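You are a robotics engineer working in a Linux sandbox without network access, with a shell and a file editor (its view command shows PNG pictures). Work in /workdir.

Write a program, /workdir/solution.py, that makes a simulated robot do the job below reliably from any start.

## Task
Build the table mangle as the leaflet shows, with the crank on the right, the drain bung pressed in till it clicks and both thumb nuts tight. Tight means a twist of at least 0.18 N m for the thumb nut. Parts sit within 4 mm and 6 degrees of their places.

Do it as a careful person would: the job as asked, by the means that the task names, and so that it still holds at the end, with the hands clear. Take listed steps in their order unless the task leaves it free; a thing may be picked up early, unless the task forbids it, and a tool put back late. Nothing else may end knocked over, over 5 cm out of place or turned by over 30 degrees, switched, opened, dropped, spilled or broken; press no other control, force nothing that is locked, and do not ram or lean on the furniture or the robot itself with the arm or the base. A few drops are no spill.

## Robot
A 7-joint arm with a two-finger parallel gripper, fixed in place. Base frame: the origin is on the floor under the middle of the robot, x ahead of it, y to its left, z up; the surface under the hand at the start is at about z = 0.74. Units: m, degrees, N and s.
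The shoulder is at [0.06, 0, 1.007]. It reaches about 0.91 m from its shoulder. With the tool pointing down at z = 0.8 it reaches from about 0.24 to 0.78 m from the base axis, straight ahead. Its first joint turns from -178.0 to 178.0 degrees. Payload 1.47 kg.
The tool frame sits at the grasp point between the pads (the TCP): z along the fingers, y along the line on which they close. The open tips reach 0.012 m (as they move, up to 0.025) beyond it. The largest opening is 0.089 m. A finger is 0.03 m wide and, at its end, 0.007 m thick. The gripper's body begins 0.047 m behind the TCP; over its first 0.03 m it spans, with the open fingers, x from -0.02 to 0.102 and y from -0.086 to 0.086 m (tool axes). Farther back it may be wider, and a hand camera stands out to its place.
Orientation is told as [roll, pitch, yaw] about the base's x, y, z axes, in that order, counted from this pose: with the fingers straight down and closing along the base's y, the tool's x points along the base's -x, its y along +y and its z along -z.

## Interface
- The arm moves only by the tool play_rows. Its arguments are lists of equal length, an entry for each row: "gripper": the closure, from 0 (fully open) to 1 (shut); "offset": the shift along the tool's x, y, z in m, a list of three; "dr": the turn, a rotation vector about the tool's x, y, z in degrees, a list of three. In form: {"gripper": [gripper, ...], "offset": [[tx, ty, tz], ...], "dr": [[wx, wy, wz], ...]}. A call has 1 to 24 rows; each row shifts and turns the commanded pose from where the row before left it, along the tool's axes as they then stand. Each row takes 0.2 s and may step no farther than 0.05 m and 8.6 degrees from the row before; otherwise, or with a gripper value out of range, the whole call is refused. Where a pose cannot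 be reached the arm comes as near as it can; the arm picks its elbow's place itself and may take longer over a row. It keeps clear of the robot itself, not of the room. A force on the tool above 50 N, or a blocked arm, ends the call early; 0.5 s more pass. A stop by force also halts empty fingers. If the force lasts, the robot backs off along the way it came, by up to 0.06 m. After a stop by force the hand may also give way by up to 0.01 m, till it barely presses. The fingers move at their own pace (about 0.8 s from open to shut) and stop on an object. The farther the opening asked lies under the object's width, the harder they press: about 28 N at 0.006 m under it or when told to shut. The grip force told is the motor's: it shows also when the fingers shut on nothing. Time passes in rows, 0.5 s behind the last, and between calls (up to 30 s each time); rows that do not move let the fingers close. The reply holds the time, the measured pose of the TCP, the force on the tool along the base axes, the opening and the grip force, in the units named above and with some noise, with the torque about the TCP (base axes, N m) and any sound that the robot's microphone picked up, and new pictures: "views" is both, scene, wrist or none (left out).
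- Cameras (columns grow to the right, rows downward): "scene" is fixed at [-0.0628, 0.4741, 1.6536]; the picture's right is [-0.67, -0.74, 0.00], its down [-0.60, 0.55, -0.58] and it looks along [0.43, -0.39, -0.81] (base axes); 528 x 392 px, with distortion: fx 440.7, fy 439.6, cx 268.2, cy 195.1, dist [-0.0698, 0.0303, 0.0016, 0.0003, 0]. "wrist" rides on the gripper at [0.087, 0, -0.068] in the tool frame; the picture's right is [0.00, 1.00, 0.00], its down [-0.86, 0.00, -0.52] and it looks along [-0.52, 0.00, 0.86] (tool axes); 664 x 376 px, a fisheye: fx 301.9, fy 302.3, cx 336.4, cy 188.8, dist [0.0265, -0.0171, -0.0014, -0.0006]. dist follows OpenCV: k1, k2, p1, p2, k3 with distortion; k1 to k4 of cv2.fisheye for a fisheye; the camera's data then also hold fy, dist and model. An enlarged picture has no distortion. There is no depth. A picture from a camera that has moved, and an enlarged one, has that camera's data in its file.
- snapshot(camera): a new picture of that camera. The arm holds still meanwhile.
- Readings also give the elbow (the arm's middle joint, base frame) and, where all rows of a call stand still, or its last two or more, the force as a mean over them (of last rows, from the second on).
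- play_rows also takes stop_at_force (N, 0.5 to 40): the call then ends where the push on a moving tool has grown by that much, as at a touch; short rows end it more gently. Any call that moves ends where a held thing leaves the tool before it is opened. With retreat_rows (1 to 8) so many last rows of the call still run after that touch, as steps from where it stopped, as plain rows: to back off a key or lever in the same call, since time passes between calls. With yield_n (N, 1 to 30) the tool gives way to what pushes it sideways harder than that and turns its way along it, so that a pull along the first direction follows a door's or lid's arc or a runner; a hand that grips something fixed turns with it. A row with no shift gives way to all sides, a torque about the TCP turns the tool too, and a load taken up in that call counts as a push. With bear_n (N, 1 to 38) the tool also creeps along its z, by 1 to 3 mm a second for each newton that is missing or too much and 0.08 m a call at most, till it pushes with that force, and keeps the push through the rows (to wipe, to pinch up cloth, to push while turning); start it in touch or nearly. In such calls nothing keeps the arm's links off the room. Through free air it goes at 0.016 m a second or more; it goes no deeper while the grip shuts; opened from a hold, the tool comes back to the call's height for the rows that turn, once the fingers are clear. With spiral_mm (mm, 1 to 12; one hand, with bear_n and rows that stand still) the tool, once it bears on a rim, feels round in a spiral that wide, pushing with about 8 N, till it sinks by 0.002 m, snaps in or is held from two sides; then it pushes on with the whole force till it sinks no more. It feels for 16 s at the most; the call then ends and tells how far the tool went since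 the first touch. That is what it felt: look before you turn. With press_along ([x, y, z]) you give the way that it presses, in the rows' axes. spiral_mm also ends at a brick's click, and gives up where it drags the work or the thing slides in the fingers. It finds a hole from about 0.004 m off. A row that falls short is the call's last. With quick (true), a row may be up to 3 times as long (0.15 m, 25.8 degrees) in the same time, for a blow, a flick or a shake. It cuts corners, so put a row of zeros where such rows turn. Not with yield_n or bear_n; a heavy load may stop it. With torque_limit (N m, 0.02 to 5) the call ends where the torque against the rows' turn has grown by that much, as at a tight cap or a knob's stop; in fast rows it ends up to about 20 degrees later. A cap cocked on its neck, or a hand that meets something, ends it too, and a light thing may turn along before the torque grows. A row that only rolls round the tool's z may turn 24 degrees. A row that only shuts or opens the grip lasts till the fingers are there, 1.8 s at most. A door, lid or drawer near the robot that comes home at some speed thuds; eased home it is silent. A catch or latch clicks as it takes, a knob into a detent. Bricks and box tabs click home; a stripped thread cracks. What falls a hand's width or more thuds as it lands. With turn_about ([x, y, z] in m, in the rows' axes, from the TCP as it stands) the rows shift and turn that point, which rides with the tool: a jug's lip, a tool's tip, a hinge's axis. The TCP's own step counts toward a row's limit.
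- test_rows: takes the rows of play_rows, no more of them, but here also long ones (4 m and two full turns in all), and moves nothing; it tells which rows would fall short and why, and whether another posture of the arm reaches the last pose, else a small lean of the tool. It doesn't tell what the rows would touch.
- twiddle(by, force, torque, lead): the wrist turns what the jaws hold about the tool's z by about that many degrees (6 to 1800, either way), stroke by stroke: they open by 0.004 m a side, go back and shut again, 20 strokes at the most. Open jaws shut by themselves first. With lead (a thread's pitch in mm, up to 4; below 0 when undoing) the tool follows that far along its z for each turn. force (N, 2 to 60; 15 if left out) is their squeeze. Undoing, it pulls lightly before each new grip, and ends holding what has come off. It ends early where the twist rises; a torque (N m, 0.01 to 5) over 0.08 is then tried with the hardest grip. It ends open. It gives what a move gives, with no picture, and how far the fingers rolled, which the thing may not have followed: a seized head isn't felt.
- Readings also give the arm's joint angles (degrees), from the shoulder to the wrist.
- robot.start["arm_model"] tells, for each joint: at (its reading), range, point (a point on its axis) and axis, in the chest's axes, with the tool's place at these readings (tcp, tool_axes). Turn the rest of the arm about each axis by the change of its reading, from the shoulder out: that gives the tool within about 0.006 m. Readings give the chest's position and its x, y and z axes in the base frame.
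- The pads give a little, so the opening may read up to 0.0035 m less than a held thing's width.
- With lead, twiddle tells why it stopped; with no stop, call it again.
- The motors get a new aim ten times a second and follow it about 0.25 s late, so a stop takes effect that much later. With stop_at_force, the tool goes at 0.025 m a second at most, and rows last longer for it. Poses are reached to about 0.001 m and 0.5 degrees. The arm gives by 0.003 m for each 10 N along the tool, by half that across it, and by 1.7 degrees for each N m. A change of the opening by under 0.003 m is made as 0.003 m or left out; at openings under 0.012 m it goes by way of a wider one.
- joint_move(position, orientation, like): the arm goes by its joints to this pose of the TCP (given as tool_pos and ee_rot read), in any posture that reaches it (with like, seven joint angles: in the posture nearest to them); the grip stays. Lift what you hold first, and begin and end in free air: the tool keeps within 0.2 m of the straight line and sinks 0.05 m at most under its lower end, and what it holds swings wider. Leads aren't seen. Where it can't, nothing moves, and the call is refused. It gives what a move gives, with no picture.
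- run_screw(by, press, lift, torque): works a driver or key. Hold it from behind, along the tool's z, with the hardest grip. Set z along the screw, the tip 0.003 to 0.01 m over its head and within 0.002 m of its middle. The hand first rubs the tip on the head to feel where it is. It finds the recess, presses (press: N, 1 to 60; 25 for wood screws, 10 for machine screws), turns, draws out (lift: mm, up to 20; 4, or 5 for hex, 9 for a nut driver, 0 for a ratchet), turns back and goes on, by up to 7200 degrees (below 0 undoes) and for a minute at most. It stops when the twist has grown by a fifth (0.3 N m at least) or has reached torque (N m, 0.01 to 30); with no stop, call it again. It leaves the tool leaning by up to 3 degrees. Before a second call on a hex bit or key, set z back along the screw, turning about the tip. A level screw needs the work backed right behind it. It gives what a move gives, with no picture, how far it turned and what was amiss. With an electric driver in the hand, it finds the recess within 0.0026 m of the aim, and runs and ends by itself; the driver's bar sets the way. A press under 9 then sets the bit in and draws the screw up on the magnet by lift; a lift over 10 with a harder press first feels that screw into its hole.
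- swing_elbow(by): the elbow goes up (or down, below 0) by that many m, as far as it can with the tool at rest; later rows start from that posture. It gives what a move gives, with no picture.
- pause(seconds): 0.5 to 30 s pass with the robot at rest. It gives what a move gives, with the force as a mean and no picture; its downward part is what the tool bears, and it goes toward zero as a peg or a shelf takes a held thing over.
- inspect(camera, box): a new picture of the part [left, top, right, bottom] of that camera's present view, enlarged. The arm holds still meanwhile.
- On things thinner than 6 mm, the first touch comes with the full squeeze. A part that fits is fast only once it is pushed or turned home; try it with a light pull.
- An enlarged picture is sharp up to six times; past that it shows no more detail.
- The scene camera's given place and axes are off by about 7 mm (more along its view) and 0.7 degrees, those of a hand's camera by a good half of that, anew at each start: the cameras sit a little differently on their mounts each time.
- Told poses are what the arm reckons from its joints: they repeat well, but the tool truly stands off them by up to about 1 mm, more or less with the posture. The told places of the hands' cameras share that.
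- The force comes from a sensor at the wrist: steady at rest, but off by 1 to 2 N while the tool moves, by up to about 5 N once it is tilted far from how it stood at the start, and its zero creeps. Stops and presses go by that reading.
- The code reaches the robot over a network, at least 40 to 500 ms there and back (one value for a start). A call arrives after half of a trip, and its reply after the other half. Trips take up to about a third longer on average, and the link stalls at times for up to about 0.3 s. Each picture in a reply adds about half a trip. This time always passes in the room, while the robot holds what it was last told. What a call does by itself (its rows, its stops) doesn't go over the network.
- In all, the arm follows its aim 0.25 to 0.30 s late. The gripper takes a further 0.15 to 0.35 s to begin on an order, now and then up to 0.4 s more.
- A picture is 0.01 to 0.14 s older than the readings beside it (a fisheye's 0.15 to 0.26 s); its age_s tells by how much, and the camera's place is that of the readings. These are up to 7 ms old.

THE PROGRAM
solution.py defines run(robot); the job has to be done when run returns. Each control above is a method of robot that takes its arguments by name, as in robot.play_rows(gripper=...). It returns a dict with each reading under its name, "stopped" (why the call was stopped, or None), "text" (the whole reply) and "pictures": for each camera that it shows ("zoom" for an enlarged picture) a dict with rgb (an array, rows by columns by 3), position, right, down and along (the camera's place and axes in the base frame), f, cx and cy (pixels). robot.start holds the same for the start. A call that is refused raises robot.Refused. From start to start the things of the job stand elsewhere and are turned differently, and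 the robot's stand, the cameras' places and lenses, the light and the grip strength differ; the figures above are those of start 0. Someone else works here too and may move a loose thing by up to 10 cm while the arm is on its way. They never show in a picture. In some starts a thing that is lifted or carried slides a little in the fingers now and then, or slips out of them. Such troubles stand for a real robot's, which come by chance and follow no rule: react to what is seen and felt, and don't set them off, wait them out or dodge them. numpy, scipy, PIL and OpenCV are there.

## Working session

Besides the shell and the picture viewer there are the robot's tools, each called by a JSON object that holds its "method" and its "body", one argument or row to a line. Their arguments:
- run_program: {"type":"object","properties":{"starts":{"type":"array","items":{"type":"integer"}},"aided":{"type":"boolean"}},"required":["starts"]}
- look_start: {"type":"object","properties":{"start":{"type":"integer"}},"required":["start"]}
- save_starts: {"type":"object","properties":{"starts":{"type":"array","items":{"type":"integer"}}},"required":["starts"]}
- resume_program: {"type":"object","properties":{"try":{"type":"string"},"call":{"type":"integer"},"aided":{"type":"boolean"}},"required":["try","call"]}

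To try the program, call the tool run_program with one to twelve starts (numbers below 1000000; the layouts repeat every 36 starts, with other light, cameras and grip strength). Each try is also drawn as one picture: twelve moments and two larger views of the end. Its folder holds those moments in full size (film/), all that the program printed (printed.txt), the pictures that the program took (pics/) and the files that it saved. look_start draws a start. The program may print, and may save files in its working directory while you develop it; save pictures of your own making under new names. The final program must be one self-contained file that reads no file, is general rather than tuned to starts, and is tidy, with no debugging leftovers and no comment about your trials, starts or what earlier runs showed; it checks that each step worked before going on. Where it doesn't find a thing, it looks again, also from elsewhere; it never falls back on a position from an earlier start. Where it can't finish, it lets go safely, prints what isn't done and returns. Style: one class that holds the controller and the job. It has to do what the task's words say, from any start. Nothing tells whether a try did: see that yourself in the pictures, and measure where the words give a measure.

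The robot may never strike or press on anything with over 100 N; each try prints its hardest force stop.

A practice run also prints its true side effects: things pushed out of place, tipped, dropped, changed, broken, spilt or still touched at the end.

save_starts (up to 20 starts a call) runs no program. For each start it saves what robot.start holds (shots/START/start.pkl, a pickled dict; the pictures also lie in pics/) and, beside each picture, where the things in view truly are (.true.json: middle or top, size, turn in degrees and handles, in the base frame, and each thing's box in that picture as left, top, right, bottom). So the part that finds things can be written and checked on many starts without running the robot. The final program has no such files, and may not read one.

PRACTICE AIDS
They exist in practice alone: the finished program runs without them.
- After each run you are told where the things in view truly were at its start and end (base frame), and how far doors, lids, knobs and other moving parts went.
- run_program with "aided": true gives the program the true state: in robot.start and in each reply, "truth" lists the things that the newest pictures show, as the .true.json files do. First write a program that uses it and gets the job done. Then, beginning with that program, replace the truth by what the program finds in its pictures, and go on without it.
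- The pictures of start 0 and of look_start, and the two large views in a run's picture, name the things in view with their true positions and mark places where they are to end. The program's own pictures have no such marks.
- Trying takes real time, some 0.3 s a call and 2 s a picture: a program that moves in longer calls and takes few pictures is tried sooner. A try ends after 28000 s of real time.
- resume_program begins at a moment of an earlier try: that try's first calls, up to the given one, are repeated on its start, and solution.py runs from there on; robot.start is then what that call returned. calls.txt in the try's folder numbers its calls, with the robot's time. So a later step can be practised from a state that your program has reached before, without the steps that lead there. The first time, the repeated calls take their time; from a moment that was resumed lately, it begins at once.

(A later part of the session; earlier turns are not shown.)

```bash
cd /workdir; cat src/d_arm.py; cat dev/h_log.py; cat dev/sum.sh dev/resume.sh
```

```text
# ---------------------------------------------------------------- the arm's postures and ways

SHOULDER = np.array([60.0, 0.0, 1007.0])
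UPPER_ARM, FOREARM = 297.7, 351.2
CAMERA_PLACE, CAMERA_AXIS = np.array([87.0, 0.0, -68.0]), np.array([-0.518, 0.0, 0.855])
READY_PLACE, READY_JOINTS = (330, 0, 1060), (0, -32, 0, 130, 0, 82, 0)


def posture(tool):
    """The wrist's place (from the shoulder), bend and roll, and the forearm's way, with the elbow up."""
    along = tool[:3, 2]
    flange = tool[:3, 3] - 247 * along - SHOULDER
    forearm = unit(flange * [1, 1, 0] - 100 * UP)
    for _ in range(5):
        outward = unit(forearm - (forearm @ along) * along)
        wrist = flange - 76 * outward
        span = norm(wrist)
        fold = np.arccos(np.clip((span ** 2 + FOREARM ** 2 - UPPER_ARM ** 2) / (2 * span * FOREARM), -1, 1))
        pitch = np.arcsin(wrist[2] / span) - fold - np.radians(12.75)
        forearm = np.cos(pitch) * unit(wrist * [1, 1, 0]) + np.sin(pitch) * UP
    return wrist, angle_between(forearm, along), angle_between(outward, tool[:3, 0]), forearm


def swivel(wrist, direction):
    """How far a direction points to the side of the upright plane through the shoulder and the wrist."""
    return np.degrees(np.arcsin(unit(direction) @ unit(np.cross(wrist, UP))))


def forearm_poses(tool):
    """The forearm with the elbow up, and with it swung out behind a hand that leans sideways."""
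    wrist, _, _, forearm = posture(tool)
    return [shift(*SHOULDER + wrist) @ twist(angle * unit(wrist)) @ twist(swing(UP, forearm))
            for angle in (0, 1.2 * swivel(wrist, -tool[:3, 2]))]


def strain(tool):
    """0 for a tool pose that the arm takes with ease, 1 at the edge of what it can take."""
    wrist, bend, roll, _ = posture(tool)
    span, out = norm(wrist), wrist @ unit(tool[:3, 3] * [1, 1, 0])
    return max(0, (span - 590) / 52, (200 - span) / 55, (170 - out) / 90,
               (roll - 100) / 60, (35 - bend) / 22, (bend - 135) / 30)


def effort(tool):
    """The cost of working at a tool pose; the fingers had best close on a level line, and lean little sideways."""
    return (10 * max(strain(tool), strain(shift(z=40) @ tool)) ** 4 + 6 * abs(tool[2, 1])
            + (swivel(tool[:3, 3], tool[:3, 2]) / 45) ** 2)


def way_out(tool):
    """The direction in which the fingers come off a part: as near to upward as their pads allow."""
    return unit(UP - tool[2, 1] * tool[:3, 1])


def within_reach(tool):
    """The tool pose, drawn toward the robot as far as the arm's length needs."""
    while norm(posture(tool)[0]) > 642 and norm(tool[:2, 3]) > 400:
        tool = shift(*-4 * unit(tool[:3, 3] * [1, 1, 0])) @ tool
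    return tool


def hand_at(heading, lean=0.0):
    """Fingers down, the camera toward the heading; a positive lean lowers the camera."""
    return spin("z", heading) @ spin("y", lean) @ FINGERS_DOWN


def blend(start, goal, count):
    """Poses from start to goal that turn the hand the way round that the wrist allows."""
    leans = [swing(-UP, pose[:3, 2]) for pose in (start, goal)]
    headings = [bearing_of((twist(-lean) @ pose)[:3, 0]) for lean, pose in zip(leans, (start, goal))]
    azimuths = [bearing_of(pose[:3, 3]) for pose in (start, goal)]
    headings = [azimuth + wrap(heading - azimuth) for heading, azimuth in zip(headings, azimuths)]
    ends = np.array([[*pose[:3, 3], *lean, heading] for pose, lean, heading in zip((start, goal), leans, headings)])
    return [shift(*row[:3]) @ twist(row[3:6]) @ hand_at(row[6]) for row in np.linspace(*ends, count)]


def grip_of(at, heading, lean, width, play, cost=0.0):
    """A way to hold a part: the middle of the finger tips at a point, opening by play a side."""
    pose = shift(*at) @ hand_at(heading, lean) @ shift(z=-tip_reach(width))
    return Record(pose=pose, width=width, play=play, cost=cost + abs(lean) / 5)


def hover_over(kind, pose, grip, height):
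    """The tool pose on the way to a grip at which the finger tips are that high over the part."""
    tool = pose @ grip.pose
    up = way_out(tool)
    depth = extent(kind.model, pose, up)[1] - extent(fingers_model(round(grip.width)), tool, up)[0]
    return shift(*(depth + height) * up) @ tool


def twins(kind, pose):
    """The poses that a part's symmetry makes equal to this one."""
    return [pose @ spin("z", turn) for turn in range(0, 360, kind.period or 15)]


def levelled(kind, pose):
    """The pose turned the least way that lets the part rest on the board."""
    upward = max([*pose[:3, :3].T, *-pose[:3, :3].T], key=lambda axis: axis[2])
    if "roller" in kind.name:
        upward = unit(UP - pose[2, 0] * pose[:3, 0])
    return twist(swing(upward, UP)) @ pose


def above_board(grip, pose):
    """Whether the hand stays off the board while it opens round a part that rests there."""
    models = (hand_model(), fingers_model(round(grip.width)), fingers_model(round(min(grip.width + 16, FULL_OPENING))))
    return lowest_point([(model, pose) for model in models]) > 1.2


def is_firm(kind, grip):
    """Whether the pads meet a part where it is as wide as the grip expects."""
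    x, y, z = apply(inv(grip.pose), kind.model.skin).T
    between = y[(abs(x) < 14) & (z < tip_reach(grip.width) - 2)]
    return len(between) > 0 and np.ptp(between) > grip.width - 1.5


def small_grips(kind, pose):
    """Grips on a small part at a level pose; the steeply leaning ones tip it over toward upright."""
    middle, axis = apply(pose, kind.model.middle), pose[:3, 2]
    if abs(axis[2]) < 0.7:
        headings = bearing_of(axis) + np.arange(0, 360, 180 if kind.name == "spring" else 90)
    else:
        headings = bearing_of(pose[:3, 0]) + np.arange(0, 360, 90 if kind.period else 30)
    leans = [(lean, 0) for lean in (0, 8, -8, 16, -16, 28, -28, 42, -42)]
    leans += [(35, -90), (-55, 90), (25, -75), (-50, 75), (-25, 75), (50, -75)] * (kind.name != "bung")
    for heading, (lean, turn) in product(headings, leans):
        hand = hand_at(heading, lean)
        tipped = twist(-turn * hand[:3, 1])
        rest = resting(kind.model, tipped @ pose)
        width = np.ptp(extent(kind.model, pose, hand[:3, 1]))
        if turn and rest[2, 2] < axis[2] + 0.5:
            continue
        aside = unit(tipped[2, :3] * [1, 1, 0]) if turn else hand[:3, 0]
        for back, up in product((0, 2, 4, 6) if turn else (0, 6, -6, 11, -11), (-4, -1, 1, 3, 5)):
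            cost = (abs(back) + up) / 3 + 4 * abs(axis @ hand[:3, 1]) + 3 * (up > 3) + abs(lean + turn) / 5 * bool(turn)
            grip = grip_of(middle + up * UP + back * aside, heading, lean, width, 3, cost)
            grip.pose, grip.rest, grip.tips = inv(pose) @ grip.pose, rest, bool(turn)
            if is_firm(kind, grip):
                yield grip


def large_grips(kind, pose):
    """Grips on a large part at a level pose, at those of its holds whose width lies about level."""
    rest = resting(kind.model, pose)
    for (point, across, width), end, lean in product(kind.holds, SIDES, range(-60, 61, 15)):
        way = pose[:3, :3] @ across if any(across) else np.cross(pose[:3, 0], UP)
        slants = product([0], (8, 3, -2)) if any(across) else product((0, 15, -15, 28, -28), (10, 3))
        for roll, depth in slants if abs(way[2]) < 0.5 else ():
            grip = grip_of(apply(pose, point), bearing_of(end * way) + 90, lean, width,
                           min(2 if roll else 4, (FULL_OPENING - width) / 2), norm(point - kind.core) / 10 - depth / 3)
            grip.pose = spin("x", roll) @ inv(pose) @ grip.pose @ shift(z=depth)
            grip.rest, grip.tips = rest, False
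            yield grip


def moving_grips(kind, pose):
    """Grips for setting a part down elsewhere, each with the rest it then has; those that tip it come first."""
    grips = (small_grips if kind.small else large_grips)(kind, levelled(kind, pose))
    return sorted((grip for grip in grips if above_board(grip, grip.rest @ grip.pose)),
                  key=lambda grip: (not grip.tips, grip.cost))


def onward_grips(kind, rest, grips):
    """Some ways to take on a part that was let go at a rest: by the given grips if they suit it, else by tipping it."""
    level = resting(kind.model, levelled(kind, rest))
    turned = [Record(pose=twin @ grip.pose, width=grip.width) for grip in grips for twin in twins(kind, np.eye(4))]
    for choices, count in ((turned, 2), ((grip for grip in moving_grips(kind, level) if grip.tips), 4)):
        suited = [Record(pose=inv(rest) @ level @ grip.pose, width=grip.width) for grip in choices
                  if abs((level @ grip.pose)[2, 1]) < 0.1 and above_board(grip, level @ grip.pose)]
        if suited:
            return suited[:count]
    return []

import pickle, time, traceback, sys
def fmt(T): return '[%s | %s]'%(' '.join('%.1f'%x for x in T[:3,3]),' '.join('%.1f'%x for x in turn_of(T)))
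class Dev(MangleBuilder):
    top=0; npic=0; t_pick=0; path=0; slid=None
    def log(self,*a): print('%5.0f'%self.reply['time'],*a,file=self.out,flush=True)
    def F(self,T): return fmt(inv(self.frame)@T)
    def read(self,reply):
        p=getattr(self,'tool',None); super().read(reply)
        if p is not None:
            if getattr(self,'held',None): self.top=max(self.top,lowest_point([(self.held.kind.model,self.tool@self.held.in_hand)])-749)
            self.path+=norm((p-self.tool)[:3,3])
            extra=[l for l in reply['text'].split('\n') if l.split(':')[0] not in ('time','tool_pos','ee_rot','ft_force','torque','finger_gap','grip_force','joint angles','elbow','chest position','chest axes','mean force',"joints allow a turn about the tool's z of",'stops so far','fingers rolled','strokes','hardest press of base, trunk or arm so far') and 'as much as was asked' not in l]
            if extra: self.log('   ROBOT',' / '.join(extra)[:200],self.frame is not None and self.F(self.tool),reply['joint angles'])
    def picture(self,point,radius):
        v=super().picture(point,radius); self.npic+=1; v.n=self.npic
        self.shots.append(dict(n=self.npic,pose=v.pose,tool=self.tool,gap=self.gap,frame=self.frame,held=self.held and (self.held.kind.name,self.held.in_hand),parts=[(p.kind.name,p.pose,p.placed) for p in self.parts if p is not self.held]))
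        return v
    def check_load(self):
        if self.held and self.gap<self.held.width-4: self.log('  SLIP',self.held.kind.name,'after %.1f s, %.0f mm'%(self.reply['time']-self.t_pick,self.path),self.F(self.tool@self.held.in_hand),'call',self.robot.n)
        super().check_load()
    def play(self,*a,**k):
        r=super().play(*a,**k)
        if 'bear_n' in k: self.log('   bear',k['bear_n'],self.force,self.F(self.tool),self.reply['joint angles'])
        return r
    def sink(self,depth,*a,**k):
        r=super().sink(depth,*a,**k); self.log('   sink %.1f left %.1f'%(depth,r),'F',self.force,self.held and self.F(self.tool@self.held.in_hand) or ''); return r
    def settle(self,goal,*a):
        t=self.reply['time'];super().settle(goal,*a)
        if norm(goal[:2,3]-self.tool[:2,3])>0.8: self.log('   settle',(goal[:3,3]-self.tool[:3,3]).round(1),round(self.reply['time']-t))
    def plan(self,*a,**k):
        t=time.time();p=super().plan(*a,**k)
        self.log('  plan',p and ('cost %.1f lift %.1f take %s grip %s'%(p.cost,p.lift,self.F(p.take),fmt(p.grip.pose))),'%.1fs'%(time.time()-t)); return p
    def plan_move(self,part,grips):
        t=time.time();p=super().plan_move(part,grips); self.log('  move aside',self.F(part.pose),'->',p and (self.F(p.put),'tool',self.F(p.take@p.grip.pose)),'%.1fs'%(time.time()-t)); return p
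    def plan_drag(self,part):
        tool,way=super().plan_drag(part); self.log('  DRAG aside',self.F(part.pose),'tool',self.F(tool),(way@self.frame[:3,:3]).round()); return tool,way
    def lift_elbow(self):
        e=self.reply['elbow'];super().lift_elbow()
        if e!=self.reply['elbow']: self.log('   elbow',e,self.reply['elbow'],self.reply['joint angles'])
    def sight(self,*a,**k):
        f=super().sight(*a,**k); self.last=f; return f
    def rise(self,*h):
        if self.held and self.picking: self.t_pick=self.reply['time']; self.path=0; self.top=0; self.picking=False
        super().rise(*h)
    picking=False
    def pick(self,plan):
        self.picking=True; self.doom=None
        super().pick(plan); self.log('  picked pic',self.npic,'merit %.2f firm %.2f'%(self.last.merit,self.last.firm),'moved',fmt(inv(plan.take)@plan.part.pose),'gap %.1f'%self.gap,'F',self.force,'grip',self.reply['grip_force'])
        name=plan.part.kind.name
        if self.fresh and hasattr(plan,'seat') and self.rng.random()<DROPS.get(name,DROPS.get('*',0)):
            self.doom=self.rng.uniform(*DOOM or (40,{'bung':200,'guard':400,'crank roller':850}.get(name,650))); self.fresh=False
    def set_opening(self,o):
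        if self.opening<o and self.t_pick: self.log('   carried %.1f s %.0f mm top %.0f'%(self.reply['time']-self.t_pick,self.path,self.top)); self.t_pick=0
        super().set_opening(o)
    def check_hold(self,view):
        h=self.held.in_hand;f=super().check_hold(view);m=shift(*self.held.kind.model.middle)
        d=inv(self.tool)@f.pose
        self.log('   hold',self.held.kind.name,'pic',view.n,'%.2f'%f.support,f.count,((d@m)[:3,3]-(h@m)[:3,3]).round(1),turn_of(d@inv(h)).round(1)); return f
    def check_frame(self,view,*a):
        F=self.frame;f=super().check_frame(view,*a); self.log('   frame %.2f'%f.support,f.count,fmt(inv(F)@f.pose)); return f
    def tell_ends(self,part):
        super().tell_ends(part); self.log('  ends pic',self.npic,self.F(part.pose))
    def forget(self,part):
        if part and not part.placed: self.log('  FORGET',part.kind.name,self.F(part.pose),'pic',self.npic,'merit %.2f firm %.2f'%(self.last.merit,self.last.firm))
        super().forget(part)
    def sight_seat(self,kind,seat):
        f=super().sight_seat(kind,seat)
        self.log('  seat',kind.name,'pic',self.npic,'merit %.2f sup %.2f n %d off %.1f'%(f.merit,f.support,f.count,f.off),self.F(f.pose))
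        if self.quick: f.merit=1; f.off=0; f.pose=self.frame@shift(z=7)@seat
        self.quick=False
        return f
    quick=False
    def tighten(self):
        if QUICK: self.set_opening(43); self.quick=True; return
        super().tighten(); self.log('  tight',self.F(self.tool),self.reply['text'][-300:].replace('\n',' / '))
    def crank_angle(self,r):
        a=super().crank_angle(r); self.log('  crank %.1f'%a,'pic',self.npic); return a
    def match(self,kind,spot,turn,views,fallen):
        f=super().match(kind,spot,turn,views,fallen)
        if fallen and f.merit>0.3: self.log('    match',kind.name,'%.2f sup %.2f n %d'%(f.merit,f.support,f.count),self.F(f.pose),'pics',[v.n for v in views])
        return f
    doom=None
    def move(self,*poses,**k):
        if self.held and self.doom is not None:
            d=self.path; last=self.aim
            for i,p in enumerate(poses):
                d+=norm((p-last)[:3,3]); last=p
                if d>self.doom:
                    self.doom=None; o=self.opening; self.play(*poses[:max(i-1,0)] or [self.aim],pace=k.get('pace',45))
                    self.opening=min(self.gap+6,88.8); self.play(*poses[max(i-1,0):i+2],pace=k.get('pace',45)); self.play(still=1); self.log('  FORCED')
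                    self.set_opening(max(o-6,0)); self.check_load(); return self.move(*poses[i+1:] or poses[-1:],**k)
        super().move(*poses,**k)
    def take_stock(self,views,kinds,*a,**k):
        t=time.time();n=len(self.parts);super().take_stock(views,kinds,*a,**k)
        self.log('  stock',a,k,[p.kind.name+self.F(p.pose) for p in self.parts[n:]] if n else len(self.parts),'missing',[k.name for k in kinds if self.missing(k)],'%.1fs'%(time.time()-t))
    def survey(self):
        if RESUME:
            S=pickle.load(open('/workdir/runs/%s/state_%d.pkl'%RESUME,'rb')); self.robot.n=S.pop('n')
            self.parts=[Record(**dict(p,kind=self.kinds[p['kind']])) for p in S.pop('parts')]; self.__dict__.update(S)
            self.stands=[(self.kinds[n].model,p) for n,p in S['stands']]
            if not self.rails: self.rails=[(model_of(rail_solids(),2),shift(*(g.pose-self.frame)[:2,3])@self.frame) for g in self.loose(self.kinds['guard'])]
        else: super().survey(); self.log('frame',fmt(self.frame),'camera',fmt(self.camera))
    def steps(self): return super().steps()[RESUME[1] if RESUME else 0:LAST]
    def persist(self,step,args):
        i=[s[1:] for s in MangleBuilder.steps(self)].index((step,args))
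        names={id(k.model):n for n,k in self.kinds.items()}
        pickle.dump(dict(n=self.robot.n,parts=[dict(p.__dict__,kind=p.kind.name,views=[]) for p in self.parts],stands=[(names[id(m)],p) for m,p in self.stands],**{k:getattr(self,k) for k in ('frame','wide','camera','opening','aim','heard','rails')}),open('state_%d.pkl'%i,'wb'))
        self.log('==',i,step.__name__,args,'call',self.robot.n,'real %.0f'%(time.time()-self.t0))
        self.fresh=True
        super().persist(step,args)
class Counted:
    def __init__(self,robot): self.r=robot; self.n=0; self.start=robot.start; self.Refused=robot.Refused
    def __getattr__(self,name):
        def call(**k):
            self.n+=1; return getattr(self.r,name)(**k)
        return call
def run(robot):
    import builtins,resource; cv2.setNumThreads(1)
    robot=Counted(robot)
    if RESUME: robot.start=dict(robot.start,pictures=pickle.load(open('/workdir/shots/0/start.pkl','rb'))['pictures'])
    b=Dev(robot); b.shots=[]; b.t0=time.time(); b.rng=np.random.default_rng(); b.out=open('log.txt','w'); import os; b.log(os.getcwd())
    def say(*a,**k):
        if k: return builtins.print(*a,**k)
        b.log('SAY',*a,'pic',b.npic,'call',robot.n)
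        if not str(a[0]).startswith('Trouble'): builtins.print(*a)
    globals()['print']=say
    try: b.build()
    except Exception: traceback.print_exc(file=sys.stdout); traceback.print_exc(file=b.out)
    pickle.dump(b.shots,open('shots.pkl','wb')); b.log('mem',resource.getrusage(resource.RUSAGE_SELF).ru_maxrss//1024,'cpu %.0f'%time.process_time()); b.out.close()
RESUME=None; LAST=99; QUICK=False; DROPS={}; DOOM=None
#!/bin/bash
# usage: sum.sh NNN : troubles of a batch
cd /workdir; for d in runs/$1*; do echo "--- $d $(tail -1 $d/log.txt)"; grep 'SAY\|SLIP\|leant\|aside\|Error\|ROBOT [^h]' $d/log.txt | grep -v "slipped out\|ROBOT stopped: the push\|ROBOT touch" | cut -c1-${2:-150} | head -${3:-14}; done
#!/bin/bash
# usage: resume.sh RUN STEP [LAST]; builds solution.py to go on from that step, prints the call
cd /workdir; dev/build.sh h_log.py; d=$(basename $(ls -d runs/$1*|head -1))
echo "RESUME=('$d',$2); LAST=${3:-99}" >> solution.py; grep "== $2 " runs/$d/log.txt; echo $d
```

```bash
cd /workdir; cat src/b_models.py
```

```text
# ---------------------------------------------------------------- the kit and the hand

SIDES = (-1, 1)
BOARD_HEIGHT = 749.0
POST_X, POST_TOP, STUD_Y, STUD_TOP = 105.0, 171.0, 20.5, 195.0
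DRAIN, SLOT_Y, CRANK_RADIUS = (55.0, -28.0), 57.9, 45.0
RAIL_TOP = 14.0


def frame_solids():
    solids = [block((-125, 125), (-60, 68), (0, 13))]
    post = ((11.45, 13), (28, 13), (28, POST_TOP), (13.45, POST_TOP), (11.45, POST_TOP - 3.2))
    for s in SIDES:
        solids += [np.array([(s * x, t * y, z) for x in (96, 114) for y, z in post]) for t in SIDES]
        solids += [block((s * 96, s * 114), (-11.45, 11.45), (13, 50)),
                   lathe(((POST_TOP, 3), (STUD_TOP - 1, 3), (STUD_TOP, 2)), at=(s * POST_X, s * STUD_Y, 0)),
                   block((-50, 50), (s * 45, s * 48), (13, 17)),
                   block((s * 90, s * 93), (-20, 20), (13, 17)),
                   block((s * 72, s * 86.3), (50, 54.6), (13, 40)),
                   block((s * 72, s * 86.3), (61.2, 66), (13, 40)),
                   block((s * 86.3, s * 90.7), (50, 66), (13, 37))]
    return solids


def drain_solids():
    return [lathe(((3.5, 5.5), (3.7, 5.5)), at=(*DRAIN, 0))]


def pan_solids():
    solids = [block((-88, 88), (-43, 43), (0, 3.5)), *drain_solids()]
    for s in SIDES:
        solids += [block((-88, 88), (s * 40.6, s * 43), (3.5, 20)),
                   block((s * 85.6, s * 88), (-40.6, 40.6), (3.5, 20))]
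    return solids


def bung_solids():
    return [lathe(((4, 8.5), (24, 8.5), (26, 7))), lathe(((0, 2.5), (1, 4), (2.5, 4.8), (4, 5)))]


def flanges(foot, top):
    """The four lips by which a slider embraces the posts."""
    outline = ((12.5, foot), (12.5, top), (9.55, top), (9.55, foot + 3), (11, foot))
    return [np.array([(s * x, t * y, z) for y in (10.95, 15.4) for x, z in outline])
            for s in SIDES for t in SIDES]


def bearing_solids():
    base = ((9, 0), (10.95, 2.5), (10.95, 14))
    cheek = ((5.5, 14), (10.95, 14), (10.95, 26), (9, 26), (5.5, 21))
    return ([np.array([(x, s * y, z) for x in (-12.5, 12.5) for s in SIDES for y, z in base])]
            + [np.array([(x, s * y, z) for x in (-12.5, 12.5) for y, z in cheek]) for s in SIDES]
            + flanges(0, 26))


def block_solids():
    return [block((-12.4, 12.4), (-10.95, 10.95), (5.8, 24)), block((-8.8, 8.8), (-9, 9), (0, 5.8)),
            lathe(((24, 3.95), (31, 3.95), (33, 2.75)))] + flanges(5.8, 24)


def roller_body():
    return lathe(((-85, 20), (-83, 22), (83, 22), (85, 20)), "x")


def crank_roller_solids():
    return [roller_body(), lathe(((-91, 12), (91, 12)), "x"), lathe(((-116, 5), (134, 5)), "x")]


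def crank_solids():
    return [block((134, 138), (-7.6, 52), (-8, 8)), lathe(((138, 7), (171, 7)), "x", at=(0, CRANK_RADIUS, 0))]


def plain_roller_solids():
    return [roller_body(), lathe(((-94, 13), (-92, 15), (92, 15), (94, 13)), "x"),
            lathe(((-114, 11), (114, 11)), "x")]


def spring_solids():
    bend = [(1.3 * np.cos(a), 6.4 + 1.3 * np.sin(a)) for a in np.radians(range(0, 91, 18))]
    return [lathe([(2.2 - h, r) for h, r in bend] + [(19.6 + h, r) for h, r in bend])]


def bar_solids():
    return [block((-120, 120), (-28, 28), (0, 12))] + [
        lathe(((12, 3.75), (12.2, 3.75)), at=(s * POST_X, s * STUD_Y, 0)) for s in SIDES]


def nut_solids():
    return [lathe(((5, 14.55), (16, 14.55))), lathe(((0.2, 7.9), (5, 7.9))),
            lathe(((16, 3.15), (16.2, 3.15))), lathe(((0, 4.1), (0.2, 4.1)))]


def crank_room_solids():
    """Where the crank and the hand that lowers it need the board free."""
    return [block((125, 180), (-25, 85), (0, 80))]


def guard_solids():
    return [block((-85, 85), (-2.5, 2.5), (0, 60))]


def rail_solids():
    """The two strips on the board between which the guard stands at first."""
    return [block((-60, 60), (s * 3, s * 11), (0, RAIL_TOP)) for s in SIDES]


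def kit():
    """What is known of each kind of part.

    size, core: of its painted body and its middle. period: the turn about its z that leaves it the same (0: any).
    rests: the ways it can lie, the usual one first. slack: how much higher and more tilted it may lie.
    flip: a half turn that leaves it looking nearly the same. mark: what then tells its ends apart.
    holds: where a large one can be held, across which way (none: any) and how wide it is there.
    lost_at: where one of them got out of hand.
    """
    def kind(solids, paint, count, size, period, rests, slack=(0, 0, 0)):
        model = model_of(solids, 0.7 if max(size) < 40 else 2)
        rests = [resting(model, rest) for rest in rests]
        return Record(model=model, paint=paint, count=count, size=np.array(size), period=period, rests=rests,
                      core=model.middle, slack=slack, small=max(size) < 40, flip=None, lost_at=None)

    def rolled(first, last, step):
        return [spin("x", angle) for angle in range(first, last, step)]

    upright, on_side, on_end, upturned = np.eye(4), spin("x", 90), spin("y", 90), spin("x", 180)
    leaning = rolled(-90, 0, 45) + rolled(45, 91, 45)
    kinds = {
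        "pan": kind(pan_solids(), "steel", 1, (176, 86, 20), 360, [upright, *leaning], (2, 2, 2)),
        "bung": kind(bung_solids(), "black", 1, (17, 17, 26), 0, [upright, on_end, upturned]),
        "bearing": kind(bearing_solids(), "gold", 2, (25, 28, 26), 180, [upright, on_end, on_side, upturned]),
        "crank roller": kind(crank_roller_solids() + crank_solids(), "cream", 1, (170, 44, 44), 360,
                             rolled(-19, 341, 36), (6, 8, 2)),
        "plain roller": kind(plain_roller_solids(), "slate", 1, (170, 44, 44), 180, [upright], (7, 0, 2)),
        "block": kind(block_solids(), "black", 2, (25, 28, 30), 180, [upright, on_end, on_side, upturned]),
        "spring": kind(spring_solids(), "wire", 2, (16, 16, 21), 0, [upright, on_end]),
        "bar": kind(bar_solids(), "copper", 1, (240, 56, 12), 180, [upright, *leaning], (9, 3, 4)),
        "nut": kind(nut_solids(), "gold", 2, (29, 29, 16), 0, [upright, upturned, on_end]),
        "guard": kind(guard_solids(), "blue", 1, (170, 5, 60), 180, rolled(0, 180, 30), (2, 5, 1))}
    for name, entry in kinds.items():
        entry.name = name
    kinds["crank roller"].core = np.zeros(3)
    along, across, upward = np.eye(3)
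    holds = {"pan": [((0, 26, -26, 55, -55), [0], [10], across, 86), ((0, 45, -45), (-41.8, 41.8), [13], across, 2.5),
                     ((-86.8, 86.8), [0], [13], along, 2.5)],
             "crank roller": [((0, 26, -26, 55), [0], [0], np.zeros(3), 44)],
             "plain roller": [((0, 26, -26, 55, -55), [0], [0], np.zeros(3), 44)],
             "bar": [(range(-90, 91, 30), [0], [6], across, 56), (range(-90, 91, 45), (-14, 14), [6], upward, 12)],
             "guard": [((0, 35, -35, 70, -70), [0], [45], across, 5)]}
    for name, rows in holds.items():
        kinds[name].holds = [(point, way, width) for *places, way, width in rows for point in block(*places)]
    kinds["pan"].flip, kinds["pan"].mark = spin("z", 180), model_of(drain_solids(), 0.7)
    kinds["bung"].flip, kinds["bung"].mark = shift(z=28) @ upturned, kinds["bung"].model
    return kinds


def righted(kind, pose):
    """Of the poses that look alike, the one with the part's y level or its z upward."""
    if kind.name == "plain roller":
        return pose @ spin("x", np.degrees(np.arctan2(-pose[2, 1], pose[2, 2])))
    if kind.period == 0:
        pose = pose @ spin("z", np.degrees(np.arctan2(pose[2, 1], pose[2, 0])))
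    if kind.name in ("guard", "spring") and pose[2, 2] < 0:
        return pose @ shift(z=2 * kind.model.middle[2]) @ spin("y", 180)
    return pose


FULL_OPENING = 88.8


def link_angle(gap):
    """The fingers swing on 55 mm links; this is their angle from the tool's z, in radians."""
    return np.arcsin(gap / 110 - 0.149)


def tip_reach(gap):
    """How far the finger tips stand beyond the TCP."""
    return 55 * np.cos(link_angle(gap)) - 30


@lru_cache(maxsize=None)
def fingers_model(gap):
    half, tip, angle = gap / 2, tip_reach(gap), link_angle(gap) + 0.42
    knuckle = (35 + 60 * np.sin(angle), 60 * np.cos(angle) - 97)
    inner = ((half + 2, tip - 42), (half + 17, tip - 42), (12, -80), (30, -80))
    outer = ((half + 8, tip - 40), (half + 16, tip - 40), knuckle, (46, -98), (36, -98))
    solids = []
    for s in SIDES:
        solids += [block((-15, 15), (s * half, s * (half + 7)), (tip - 42, tip)),
                   block((-15, 15), (s * (half + 7), s * (half + 13.5)), (tip - 42, tip - 11)),
                   np.array([(x, s * y, z) for x in (-15, 15) for y, z in inner]),
                   np.array([(x, s * y, z) for x in (-7, 7) for y, z in outer])]
    return model_of(solids, 3)


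@lru_cache(maxsize=None)
def hand_model():
    """The gripper's body, the camera on its strut, the box across from it and the wrist."""
    return model_of([np.vstack([block((-20, 32), (-51, 51), [-47]), block((-37, 37), (-50, 50), [-155])]),
                     block((74, 112), (-15, 15), (-100, -58)),
                     np.vstack([block((84, 92), (-6, 6), (-96, -80)), block((26, 34), (-6, 6), (-142, -124))]),
                     block((-57, -28), (-19, 19), (-125, -81)),
                     lathe(((-290, 50), (-155, 50)), sides=12)], 3)


def forearm_solids():
    return [lathe(((-260, 70), (30, 70), (55, 40)), sides=12)]


def neighbour_solids():
    """The leaflet behind the board, the basket at its left end and the shelf overhead."""
    return [np.vstack([block((-212, 212), (191, 340), [-9]), block((-212, 212), (331, 345), [280])]),
            block((-680, -418), (-190, 230), (-9, 85)), block((-500, 500), (0, 345), (710, 740))]
```

```bash
cd /workdir; dev/sum.sh 034 170 26
```

```text
--- runs/034_start39  2296 mem 339 cpu 426
   90   SLIP pan after 11.2 s, 230 mm [-241.1 108.8 75.7 | 0.1 0.0 29.0] call 37
  209   move aside [-150.5 -151.6 8.2 | -35.8 84.7 35.8] -> ('[-72.5 121.5 8.5 | -12.4 89.4 12.4]', 'tool', '[-141.4 -142.3 29.2 | 165.8 70.1 0.0]') 2.7s
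  296    ROBOT out of reach, approached as far as the arm can: row 1 [-38.2 130.3 58.2 | 17.1 -122.1 9.3] [24.2, 48.4, 18.2, 87.4, 39.2, 75.9, -132.2]
  312 SAY Trouble: the bung is not in its place. pic 36 call 137
  400   move aside [56.5 -27.4 26.0 | 125.5 -3.9 125.5] -> None 4.6s
  400   DRAG aside [56.5 -27.4 26.0 | 125.5 -3.9 125.5] tool [60.5 -23.0 60.6 | 40.7 150.2 -9.0] [-39.  23.   0.]
  424 SAY Trouble: the bung was hemmed in. pic 46 call 169
  488   move aside [54.2 -28.2 26.3 | 125.0 -4.8 125.0] -> None 5.3s
  488   DRAG aside [54.2 -28.2 26.3 | 125.0 -4.8 125.0] tool [58.2 -24.0 60.9 | 40.7 150.2 -9.0] [-39.  23.   0.]
  512 SAY Trouble: the bung was hemmed in. pic 56 call 202
  602   move aside [52.9 -25.9 26.6 | 126.5 -1.7 126.5] -> None 14.5s
  602   DRAG aside [52.9 -25.9 26.6 | 126.5 -1.7 126.5] tool [58.7 -18.9 61.2 | 60.3 144.3 -13.4] [-32.  32.   0.]
  627 SAY Trouble: the bung was hemmed in. pic 66 call 235
  694   move aside [51.9 -23.7 26.3 | -123.7 -7.4 -123.7] -> None 9.7s
  694   DRAG aside [51.9 -23.7 26.3 | -123.7 -7.4 -123.7] tool [57.4 -29.4 60.9 | -59.4 144.6 13.2] [-32.  32.   0.]
  722 SAY Trouble: the bung was hemmed in. pic 76 call 269
  791   move aside [46.6 -15.2 19.7 | 54.0 -4.0 163.2] -> None 52.7s
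  791   DRAG aside [46.6 -15.2 19.7 | 54.0 -4.0 163.2] tool [49.0 -25.2 68.8 | -78.3 136.6 17.3] [-39.  23.   0.]
  844 SAY Trouble: the bung was hemmed in. pic 86 call 303
  910   move aside [47.2 -9.5 26.0 | -47.2 -80.7 -47.2] -> ('[-12.3 120.7 8.5 | -116.8 -19.9 -116.8]', 'tool', '[39.2 4.8 46.8 | 87.4 149.3 -6.1]') 3.3s
  996    ROBOT out of reach, approached as far as the arm can: row 1 [20.7 132.5 59.3 | 20.8 -121.6 11.2] [22.8, 52.2, 13.7, 78.6, 36.0, 85.6, -135.0]
 1015 SAY Trouble: the bung is not in its place. pic 106 call 377
 1082   move aside [-75.2 -12.4 27.2 | -69.2 -69.4 -69.2] -> ('[-42.2 120.5 8.5 | -116.3 -20.7 -116.3]', 'tool', '[-65.9 0.6 46.9 | 0.3 -172.0 0.0]') 6.6s
 1168   SLIP bung after 9.4 s, 166 mm [29.8 8.8 96.1 | 28.3 16.6 131.3] call 441
 1235   move aside [24.3 33.2 26.7 | 69.5 -67.9 70.8] -> ('[-42.7 122.4 8.5 | -121.3 -12.1 -121.3]', 'tool', '[24.6 20.6 47.9 | 125.2 128.3 -1.1]') 2.5s
 1312    ROBOT out of reach, approached as far as the arm can: row 1 [-8.9 130.3 59.0 | 12.6 -122.3 6.5] [17.7, 47.4, 22.0, 90.9, 38.1, 73.0, -132.0]
--- runs/034_start40  2035 mem 339 cpu 564
  114 SAY Trouble: the pan is not in its place. pic 13 call 49
  214   move aside [-137.5 -137.3 7.8 | -106.1 35.4 106.1] -> ('[-47.1 123.4 8.5 | -123.7 7.4 123.7]', 'tool', '[-147.9 -129.5 28.8 | 56.9 170.8 0.0]') 1.5s
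  232   SLIP bung after 5.1 s, 317 mm [-49.3 118.6 153.2 | -123.6 8.1 123.4] call 105
  573   SLIP plain roller after 13.0 s, 543 mm [0.4 59.1 238.8 | -0.1 -0.3 -179.9] call 257
  625   move aside [5.4 92.2 22.5 | 0.0 0.1 -0.9] -> ('[-0.0 125.0 22.0 | -0.0 -0.0 0.0]', 'tool', '[5.5 95.6 35.3 | 165.0 -1.3 -0.3]') 5.5s
  742   SLIP block after 9.1 s, 222 mm [166.5 110.3 55.9 | -0.2 0.1 0.1] call 335
  851    ROBOT stopped in row 9: the held thing left the tool; the commanded pose is now the measured one [-51.3 110.9 99.2 | -127.2 -127.3 -0.1] [-29.9, 28.7, -13.1, 99.
  851   SLIP block after 7.7 s, 483 mm [-51.3 110.8 61.3 | -0.0 -0.0 0.1] call 367
 1078   SLIP spring after 8.9 s, 322 mm [-119.6 107.4 94.6 | 0.1 0.2 88.7] call 456
 1179 SAY Trouble: the fingers missed the spring. pic 120 call 488
 1410   SLIP nut after 10.3 s, 352 mm [22.9 111.2 133.3 | 0.0 0.2 -0.0] call 600
 1521   move aside [39.0 121.9 16.7 | 128.0 -126.5 0.0] -> ('[52.6 127.6 18.2 | 68.1 82.1 28.4]', 'tool', '[29.9 127.0 31.9 | 39.4 150.5 -8.7]') 2.7s
 1591   move aside [49.3 129.6 14.4 | 116.5 -20.4 116.5] -> ('[58.0 125.7 1.9 | 20.9 -3.7 158.9]', 'tool', '[70.4 121.9 35.7 | -169.1 29.6 37.5]') 2.4s
 1727   SLIP guard after 7.6 s, 173 mm [134.9 126.3 56.5 | -7.4 0.2 -0.1] call 746
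 1818 SAY Trouble: the guard is not in its place. pic 191 call 793
 1871   move aside [2.3 57.9 25.9 | -0.4 -6.4 0.1] -> None 4.0s
 1871 SAY Trouble: the hand has no room to get at the guard. pic 200 call 815
 1890   move aside [2.3 57.9 25.9 | -0.4 -6.4 0.1] -> None 4.0s
 1890 SAY Trouble: the hand has no room to get at the guard. pic 201 call 822
 1906   move aside [2.3 57.9 25.9 | -0.4 -6.4 0.1] -> None 4.0s
 1906 SAY Trouble: the hand has no room to get at the guard. pic 202 call 828
 1923   move aside [2.3 57.9 25.9 | -0.4 -6.4 0.1] -> None 4.0s
 1923 SAY Trouble: the hand has no room to get at the guard. pic 203 call 834
 1940   move aside [2.3 57.9 25.9 | -0.4 -6.4 0.1] -> None 4.0s
 1940 SAY Trouble: the hand has no room to get at the guard. pic 204 call 840
 1956   move aside [2.3 57.9 25.9 | -0.4 -6.4 0.1] -> None 3.9s
--- runs/034_start41   839 mem 339 cpu 116
  111   move aside [-87.8 -128.4 8.1 | -91.1 52.0 91.1] -> ('[-42.8 122.6 8.5 | -8.3 89.7 8.3]', 'tool', '[-94.4 -117.2 29.1 | 89.3 156.3 -0.0]') 3.7s
  186    ROBOT out of reach, approached as far as the arm can: row 1 [-8.6 129.1 58.2 | 11.6 -122.6 6.3] [22.5, 55.7, 19.1, 75.2, 37.8, 77.5, -126.9]
  425   SLIP plain roller after 10.5 s, 369 mm [0.4 117.2 77.3 | -0.5 -0.0 -179.9] call 207
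  596   SLIP block after 6.2 s, 73 mm [320.6 4.5 55.0 | -0.3 -0.2 -92.4] call 300
  662    ROBOT out of reach, approached as far as the arm can: row 9 (row 9: the arm is stretched; short by 0.008 m and 0.0 degrees) [520.2 195.9 138.6 | -100.5 -118.0 -2
  662 SAY Trouble: the arm fell short. pic 68 call 317
  680    ROBOT out of reach, approached as far as the arm can: row 19 (row 19: the arm is stretched; short by 0.008 m and 0.0 degrees) [522.4 194.3 141.6 | -100.7 -118.1 
  680 SAY Trouble: the arm fell short. pic 68 call 323
  696    ROBOT out of reach, approached as far as the arm can: row 19 (row 19: the arm is stretched; short by 0.007 m and 0.0 degrees) [522.1 194.3 139.9 | -100.4 -118.2 
  696 SAY Trouble: the arm fell short. pic 68 call 328
  712    ROBOT out of reach, approached as far as the arm can: row 19 (row 19: the arm is stretched; short by 0.007 m and 0.0 degrees) [521.3 194.6 137.1 | -100.8 -117.9 
  712 SAY Trouble: the arm fell short. pic 68 call 333
  728    ROBOT out of reach, approached as far as the arm can: row 19 (row 19: the arm is stretched; short by 0.007 m and 0.0 degrees) [519.4 195.3 136.1 | -100.4 -118.1 
  728 SAY Trouble: the arm fell short. pic 68 call 339
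  745    ROBOT out of reach, approached as far as the arm can: row 19 (row 19: the arm is stretched; short by 0.008 m and 0.0 degrees) [519.3 196.4 139.8 | -100.3 -118.1 
  745 SAY Trouble: the arm fell short. pic 68 call 344
  761    ROBOT out of reach, approached as far as the arm can: row 19 (row 19: the arm is stretched; short by 0.009 m and 0.0 degrees) [519.5 197.5 142.6 | -100.1 -118.0 
  761 SAY Trouble: the arm fell short. pic 68 call 349
  780    ROBOT out of reach, approached as far as the arm can: row 19 (row 19: the arm is stretched; short by 0.007 m and 0.0 degrees) [523.2 193.7 140.3 | -100.5 -118.4 
  780 SAY Trouble: the arm fell short. pic 68 call 355
  795    ROBOT out of reach, approached as far as the arm can: row 19 (row 19: the arm is stretched; short by 0.008 m and 0.0 degrees) [520.9 195.1 139.9 | -100.2 -118.8 
  795 SAY Trouble: the arm fell short. pic 68 call 360
  812    ROBOT out of reach, approached as far as the arm can: row 19 (row 19: the arm is stretched; short by 0.007 m and 0.0 degrees) [519.4 195.6 137.6 | -100.3 -118.3 
  812 SAY Trouble: the arm fell short. pic 68 call 366
  827    ROBOT out of reach, approached as far as the arm can: row 19 (row 19: the arm is stretched; short by 0.008 m and 0.0 degrees) [520.0 195.6 140.4 | -100.3 -118.3 
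  827 SAY Trouble: the arm fell short. pic 68 call 371
--- runs/034_start42  1804 mem 339 cpu 150
   96   SLIP pan after 12.4 s, 477 mm [-0.8 134.5 55.2 | -0.0 0.0 0.3] call 40
  777   SLIP nut after 11.2 s, 446 mm [-34.5 111.0 142.0 | -0.2 -0.1 -0.1] call 348
  947   SLIP guard after 8.9 s, 252 mm [54.5 107.3 56.4 | 0.2 -16.8 -179.1] call 424
 1005   DRAG aside [109.8 123.9 2.5 | 0.4 -127.1 -127.1] tool [109.6 153.9 29.4 | 69.1 -166.2 -0.0] [-32. -32.   0.]
 1027 SAY Trouble: the guard was hemmed in. pic 97 call 456
 1083   DRAG aside [110.0 124.2 2.5 | 0.3 -127.1 -127.1] tool [109.8 154.2 29.4 | 166.4 -68.7 -0.0] [-32. -32.   0.]
 1104 SAY Trouble: the guard was hemmed in. pic 106 call 487
 1160   DRAG aside [110.2 124.2 2.5 | 0.4 -127.1 -127.1] tool [110.0 154.2 29.4 | 46.8 -173.8 -0.0] [-39. -23.   0.]
 1181 SAY Trouble: the guard was hemmed in. pic 115 call 517
 1237   DRAG aside [109.5 124.1 2.5 | 0.4 -127.1 -127.1] tool [109.3 154.1 29.4 | 46.8 -173.8 -0.0] [-39. -23.   0.]
 1258 SAY Trouble: the guard was hemmed in. pic 124 call 548
 1314   DRAG aside [109.6 123.6 2.5 | 0.5 -127.1 -127.1] tool [109.3 153.6 29.4 | 23.7 -178.4 -0.0] [-43. -12.   0.]
 1335 SAY Trouble: the guard was hemmed in. pic 133 call 579
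 1392   DRAG aside [109.5 123.9 2.5 | 0.5 -127.0 -127.0] tool [109.3 153.9 29.4 | 46.8 -173.8 -0.0] [-39. -23.   0.]
 1413 SAY Trouble: the guard was hemmed in. pic 142 call 610
 1469   DRAG aside [109.9 123.7 2.5 | 0.4 -127.1 -127.1] tool [109.7 153.7 29.4 | 173.8 46.8 0.0] [-39. -23.   0.]
 1488 SAY Trouble: the guard was hemmed in. pic 151 call 641
 1542   DRAG aside [109.5 124.1 2.5 | 0.3 -127.1 -127.1] tool [109.3 154.1 29.4 | 46.8 -173.8 -0.0] [-39. -23.   0.]
 1563 SAY Trouble: the guard was hemmed in. pic 160 call 671
 1619   DRAG aside [109.7 123.9 2.5 | 0.3 -127.1 -127.1] tool [109.5 153.9 29.4 | 46.8 -173.8 -0.0] [-39. -23.   0.]
 1640 SAY Trouble: the guard was hemmed in. pic 169 call 702
 1696   DRAG aside [109.6 123.8 2.5 | 0.5 -127.1 -127.1] tool [109.4 153.8 29.4 | 46.8 -173.8 -0.0] [-39. -23.   0.]
 1718 SAY Trouble: the guard was hemmed in. pic 178 call 733
 1771   DRAG aside [109.4 123.7 2.5 | 0.4 -127.1 -127.1] tool [109.2 153.7 29.4 | 46.8 -173.8 -0.0] [-39. -23.   0.]
 1792 SAY Trouble: the guard was hemmed in. pic 187 call 764
 1792 SAY Stopped: a step went wrong too often. Not done: the splash guard. pic 187 call 764
--- runs/034_start44  1268 mem 339 cpu 380
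  380   SLIP plain roller after 6.1 s, 132 mm [-258.1 118.3 77.5 | -0.4 0.2 -179.7] call 189
  506   SLIP block after 8.8 s, 335 mm [80.4 109.8 55.3 | -0.1 -0.0 0.1] call 255
  566    ROBOT out of reach, approached as far as the arm can: row 14 (row 14: the arm is stretched; short by 0.005 m and 0.0 degrees) [512.3 68.2 137.1 | -113.9 -107.1 -
  577    ROBOT out of reach, approached as far as the arm can: row 3 (row 3: joint 4 at its end (1 is at the shoulder); short by 0.04 m and 5.0 degrees) [443.8 105.2 143.
  578 SAY Trouble: the arm fell short. pic 58 call 277
  583    ROBOT out of reach, approached as far as the arm can: row 2 (row 2: joint 4 at its end (1 is at the shoulder); short by 0.018 m and 1.0 degrees) [411.1 68.5 311.
  706   move aside [136.6 113.2 13.2 | 7.8 89.8 -7.8] -> ('[231.8 -39.3 12.5 | -46.8 80.9 46.8]', 'tool', '[142.0 112.2 33.8 | 179.3 -15.6 0.0]') 11.3s
  762   move aside [232.3 -39.6 13.5 | -47.0 80.8 47.0] -> ('[359.3 30.8 2.3 | -10.5 12.4 79.9]', 'tool', '[245.6 -16.2 31.7 | 142.2 82.7 -31.5]') 2.9s
  896   SLIP spring after 7.9 s, 360 mm [-146.6 107.5 93.2 | 0.0 -0.3 89.6] call 418
 1075   move aside [86.3 36.4 35.7 | 0.0 -90.0 0.0] -> None 3.9s
 1075 SAY Trouble: the hand has no room to get at the spring. pic 115 call 486
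 1092   move aside [86.3 36.4 35.7 | 0.0 -90.0 0.0] -> None 3.5s
 1092 SAY Trouble: the hand has no room to get at the spring. pic 116 call 493
 1108   move aside [86.3 36.4 35.7 | 0.0 -90.0 0.0] -> None 4.1s
 1108 SAY Trouble: the hand has no room to get at the spring. pic 117 call 499
 1125   move aside [86.3 36.4 35.7 | 0.0 -90.0 0.0] -> None 4.2s
 1125 SAY Trouble: the hand has no room to get at the spring. pic 118 call 505
 1142   move aside [86.3 36.4 35.7 | 0.0 -90.0 0.0] -> None 3.5s
 1142 SAY Trouble: the hand has no room to get at the spring. pic 119 call 511
 1157   move aside [86.3 36.4 35.7 | 0.0 -90.0 0.0] -> None 3.4s
 1157 SAY Trouble: the hand has no room to get at the spring. pic 120 call 517
 1173   move aside [86.3 36.4 35.7 | 0.0 -90.0 0.0] -> None 4.1s
 1173 SAY Trouble: the hand has no room to get at the spring. pic 121 call 523
 1190   move aside [86.3 36.4 35.7 | 0.0 -90.0 0.0] -> None 4.0s
 1190 SAY Trouble: the hand has no room to get at the spring. pic 122 call 529
 1207   move aside [86.3 36.4 35.7 | 0.0 -90.0 0.0] -> None 3.2s
--- runs/034_start46  1766 mem 339 cpu 553
   94   move aside [-160.2 -134.7 8.3 | -54.3 77.6 54.3] -> ('[-77.2 127.2 8.5 | 122.1 10.6 -122.1]', 'tool', '[-155.8 -122.5 29.3 | -103.2 147.5 -0.0]') 1.6s
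  250   SLIP bearing after 12.2 s, 634 mm [-118.7 37.8 203.7 | 0.1 0.1 0.1] call 125
  359   move aside [-147.6 74.2 0.6 | 0.0 0.0 123.3] -> ('[-90.0 125.0 0.0 | 0.0 -0.0 33.3]', 'tool', '[-153.6 83.4 34.1 | 85.4 158.4 0.0]') 13.5s
  494   SLIP crank roller after 10.2 s, 364 mm [262.1 103.9 101.1 | -20.0 -0.2 -0.1] call 231
  684 SAY Trouble: the crank roller was not found. pic 75 call 283
  796 SAY Trouble: the crank roller was not found. pic 94 call 326
  908 SAY Trouble: the crank roller was not found. pic 113 call 369
 1021 SAY Trouble: the crank roller was not found. pic 132 call 412
 1133 SAY Trouble: the crank roller was not found. pic 151 call 455
 1245 SAY Trouble: the crank roller was not found. pic 170 call 498
 1356 SAY Trouble: the crank roller was not found. pic 189 call 541
 1457 SAY Trouble: the crank roller was not found. pic 208 call 585
 1553 SAY Trouble: the crank roller was not found. pic 227 call 628
 1651 SAY Trouble: the crank roller was not found. pic 246 call 671
 1751 SAY Trouble: the crank roller was not found. pic 265 call 714
 1751 SAY Stopped: a step went wrong too often. Not done: the crank roller, the plain roller, the left pressure block, the right pressure block, the left spring, the righ
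--- runs/034_start47  1160 mem 339 cpu 165
   84   SLIP pan after 1.2 s, 29 mm [-290.3 -80.1 29.0 | 0.2 0.2 0.1] call 34
   85    ROBOT stopped in row 1: the held thing left the tool; the commanded pose is now the measured one [-316.5 -80.0 48.7 | -179.7 -0.2 0.5] [-7.5, 10.6, -9.6, 135.7, 
  170    ROBOT out of reach, approached as far as the arm can: row 8 (row 8: joint 1 at its end (1 is at the shoulder); short by 0.021 m and 0.0 degrees) [-106.8 135.2 13
  170 SAY Trouble: the arm fell short. pic 22 call 69
  171    ROBOT out of reach, approached as far as the arm can: row 1 (row 1: joint 1 at its end (1 is at the shoulder); short by 0.02 m and 0.0 degrees) [-108.4 135.3 146
  186    ROBOT out of reach, approached as far as the arm can: row 2 (row 2: joint 1 at its end (1 is at the shoulder); short by 0.008 m and 0.0 degrees) [-112.3 133.8 18
  480   move aside [180.0 84.6 -0.5 | 0.0 0.0 -8.4] -> ('[240.0 -25.0 -0.9 | -0.0 0.0 -8.4]', 'tool', '[180.0 84.6 31.4 | -162.0 -78.4 -0.0]') 2.7s
  626   SLIP plain roller after 9.6 s, 170 mm [-200.7 118.0 78.4 | -0.1 0.5 -180.0] call 272
  730 SAY Trouble: the block is not where it was. pic 76 call 316
  922   SLIP spring after 14.5 s, 637 mm [-132.8 69.9 199.1 | 0.0 -0.2 90.3] call 398
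  988    ROBOT out of reach, approached as far as the arm can: row 20 (row 20: the arm is stretched; short by 0.016 m and 0.0 degrees) [509.1 25.7 122.0 | -113.7 -107.7 -
  988 SAY Trouble: the arm fell short. pic 101 call 414
 1004    ROBOT out of reach, approached as far as the arm can: row 18 (row 18: the arm is stretched; short by 0.015 m and 0.0 degrees) [510.3 24.7 125.9 | -113.8 -107.8 -
 1004 SAY Trouble: the arm fell short. pic 101 call 420
 1019    ROBOT out of reach, approached as far as the arm can: row 18 (row 18: the arm is stretched; short by 0.015 m and 0.0 degrees) [508.4 25.3 119.1 | -113.6 -107.1 -
 1019 SAY Trouble: the arm fell short. pic 101 call 425
 1034    ROBOT out of reach, approached as far as the arm can: row 18 (row 18: the arm is stretched; short by 0.016 m and 0.0 degrees) [508.0 26.3 124.0 | -113.2 -107.9 -
 1034 SAY Trouble: the arm fell short. pic 101 call 430
 1050    ROBOT out of reach, approached as far as the arm can: row 18 (row 18: the arm is stretched; short by 0.015 m and 0.0 degrees) [509.1 24.4 123.4 | -113.6 -107.6 -
 1050 SAY Trouble: the arm fell short. pic 101 call 435
 1067    ROBOT out of reach, approached as far as the arm can: row 18 (row 18: the arm is stretched; short by 0.015 m and 0.0 degrees) [509.0 24.7 121.7 | -113.8 -107.7 -
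 1067 SAY Trouble: the arm fell short. pic 101 call 440
 1085    ROBOT out of reach, approached as far as the arm can: row 18 (row 18: the arm is stretched; short by 0.015 m and 0.0 degrees) [509.3 25.5 124.4 | -113.8 -107.5 -
 1085 SAY Trouble: the arm fell short. pic 101 call 446
 1101    ROBOT out of reach, approached as far as the arm can: row 18 (row 18: the arm is stretched; short by 0.015 m and 0.0 degrees) [510.6 22.4 120.6 | -114.0 -107.6 -
 1101 SAY Trouble: the arm fell short. pic 101 call 451
--- runs/034_start50   362 mem 339 cpu 19
   79   SLIP pan after 7.1 s, 204 mm [-229.4 69.7 89.1 | -0.0 0.1 0.0] call 38
  105    ROBOT out of reach, approached as far as the arm can: row 9 (row 9: the arm is stretched; short by 0.018 m and 0.0 degrees) [-230.1 71.6 284.6 | -86.4 -148.0 -7.
  105 SAY Trouble: the arm fell short. pic 15 call 51
  129    ROBOT out of reach, approached as far as the arm can: row 9 (row 9: the arm is stretched; short by 0.017 m and 0.0 degrees) [-230.9 71.2 284.0 | -86.0 -148.4 -7.
  129 SAY Trouble: the arm fell short. pic 19 call 64
  153    ROBOT out of reach, approached as far as the arm can: row 9 (row 9: the arm is stretched; short by 0.017 m and 0.0 degrees) [-231.2 72.1 284.7 | -86.3 -147.7 -7.
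  153 SAY Trouble: the arm fell short. pic 23 call 77
  178    ROBOT out of reach, approached as far as the arm can: row 9 (row 9: the arm is stretched; short by 0.016 m and 0.0 degrees) [-230.4 72.1 285.4 | -86.0 -147.9 -7.
  178 SAY Trouble: the arm fell short. pic 27 call 90
  203    ROBOT out of reach, approached as far as the arm can: row 9 (row 9: the arm is stretched; short by 0.017 m and 0.0 degrees) [-230.3 72.4 285.3 | -86.2 -147.8 -7.
  203 SAY Trouble: the arm fell short. pic 31 call 104
  227    ROBOT out of reach, approached as far as the arm can: row 9 (row 9: the arm is stretched; short by 0.017 m and 0.0 degrees) [-230.6 71.4 284.8 | -86.4 -148.0 -8.
  227 SAY Trouble: the arm fell short. pic 35 call 117
  253    ROBOT out of reach, approached as far as the arm can: row 9 (row 9: the arm is stretched; short by 0.016 m and 0.0 degrees) [-231.2 72.4 286.0 | -86.0 -147.6 -7.
  253 SAY Trouble: the arm fell short. pic 39 call 130
  281    ROBOT out of reach, approached as far as the arm can: row 9 (row 9: the arm is stretched; short by 0.018 m and 0.0 degrees) [-229.8 71.6 285.3 | -86.5 -147.8 -7.
  281 SAY Trouble: the arm fell short. pic 43 call 144
  306    ROBOT out of reach, approached as far as the arm can: row 9 (row 9: the arm is stretched; short by 0.018 m and 0.0 degrees) [-230.2 70.6 285.0 | -86.2 -148.0 -7.
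  306 SAY Trouble: the arm fell short. pic 47 call 157
  330    ROBOT out of reach, approached as far as the arm can: row 9 (row 9: the arm is stretched; short by 0.017 m and 0.0 degrees) [-230.0 71.7 284.4 | -86.2 -147.9 -7.
  330 SAY Trouble: the arm fell short. pic 51 call 170
  355    ROBOT out of reach, approached as far as the arm can: row 9 (row 9: the arm is stretched; short by 0.017 m and 0.0 degrees) [-230.9 71.8 283.1 | -86.0 -148.1 -7.
  355 SAY Trouble: the arm fell short. pic 55 call 184
  355 SAY Stopped: a step went wrong too often. Not done: the drip pan, the drain bung, the left bearing, the right bearing, the crank roller, the plain roller, the left 
```

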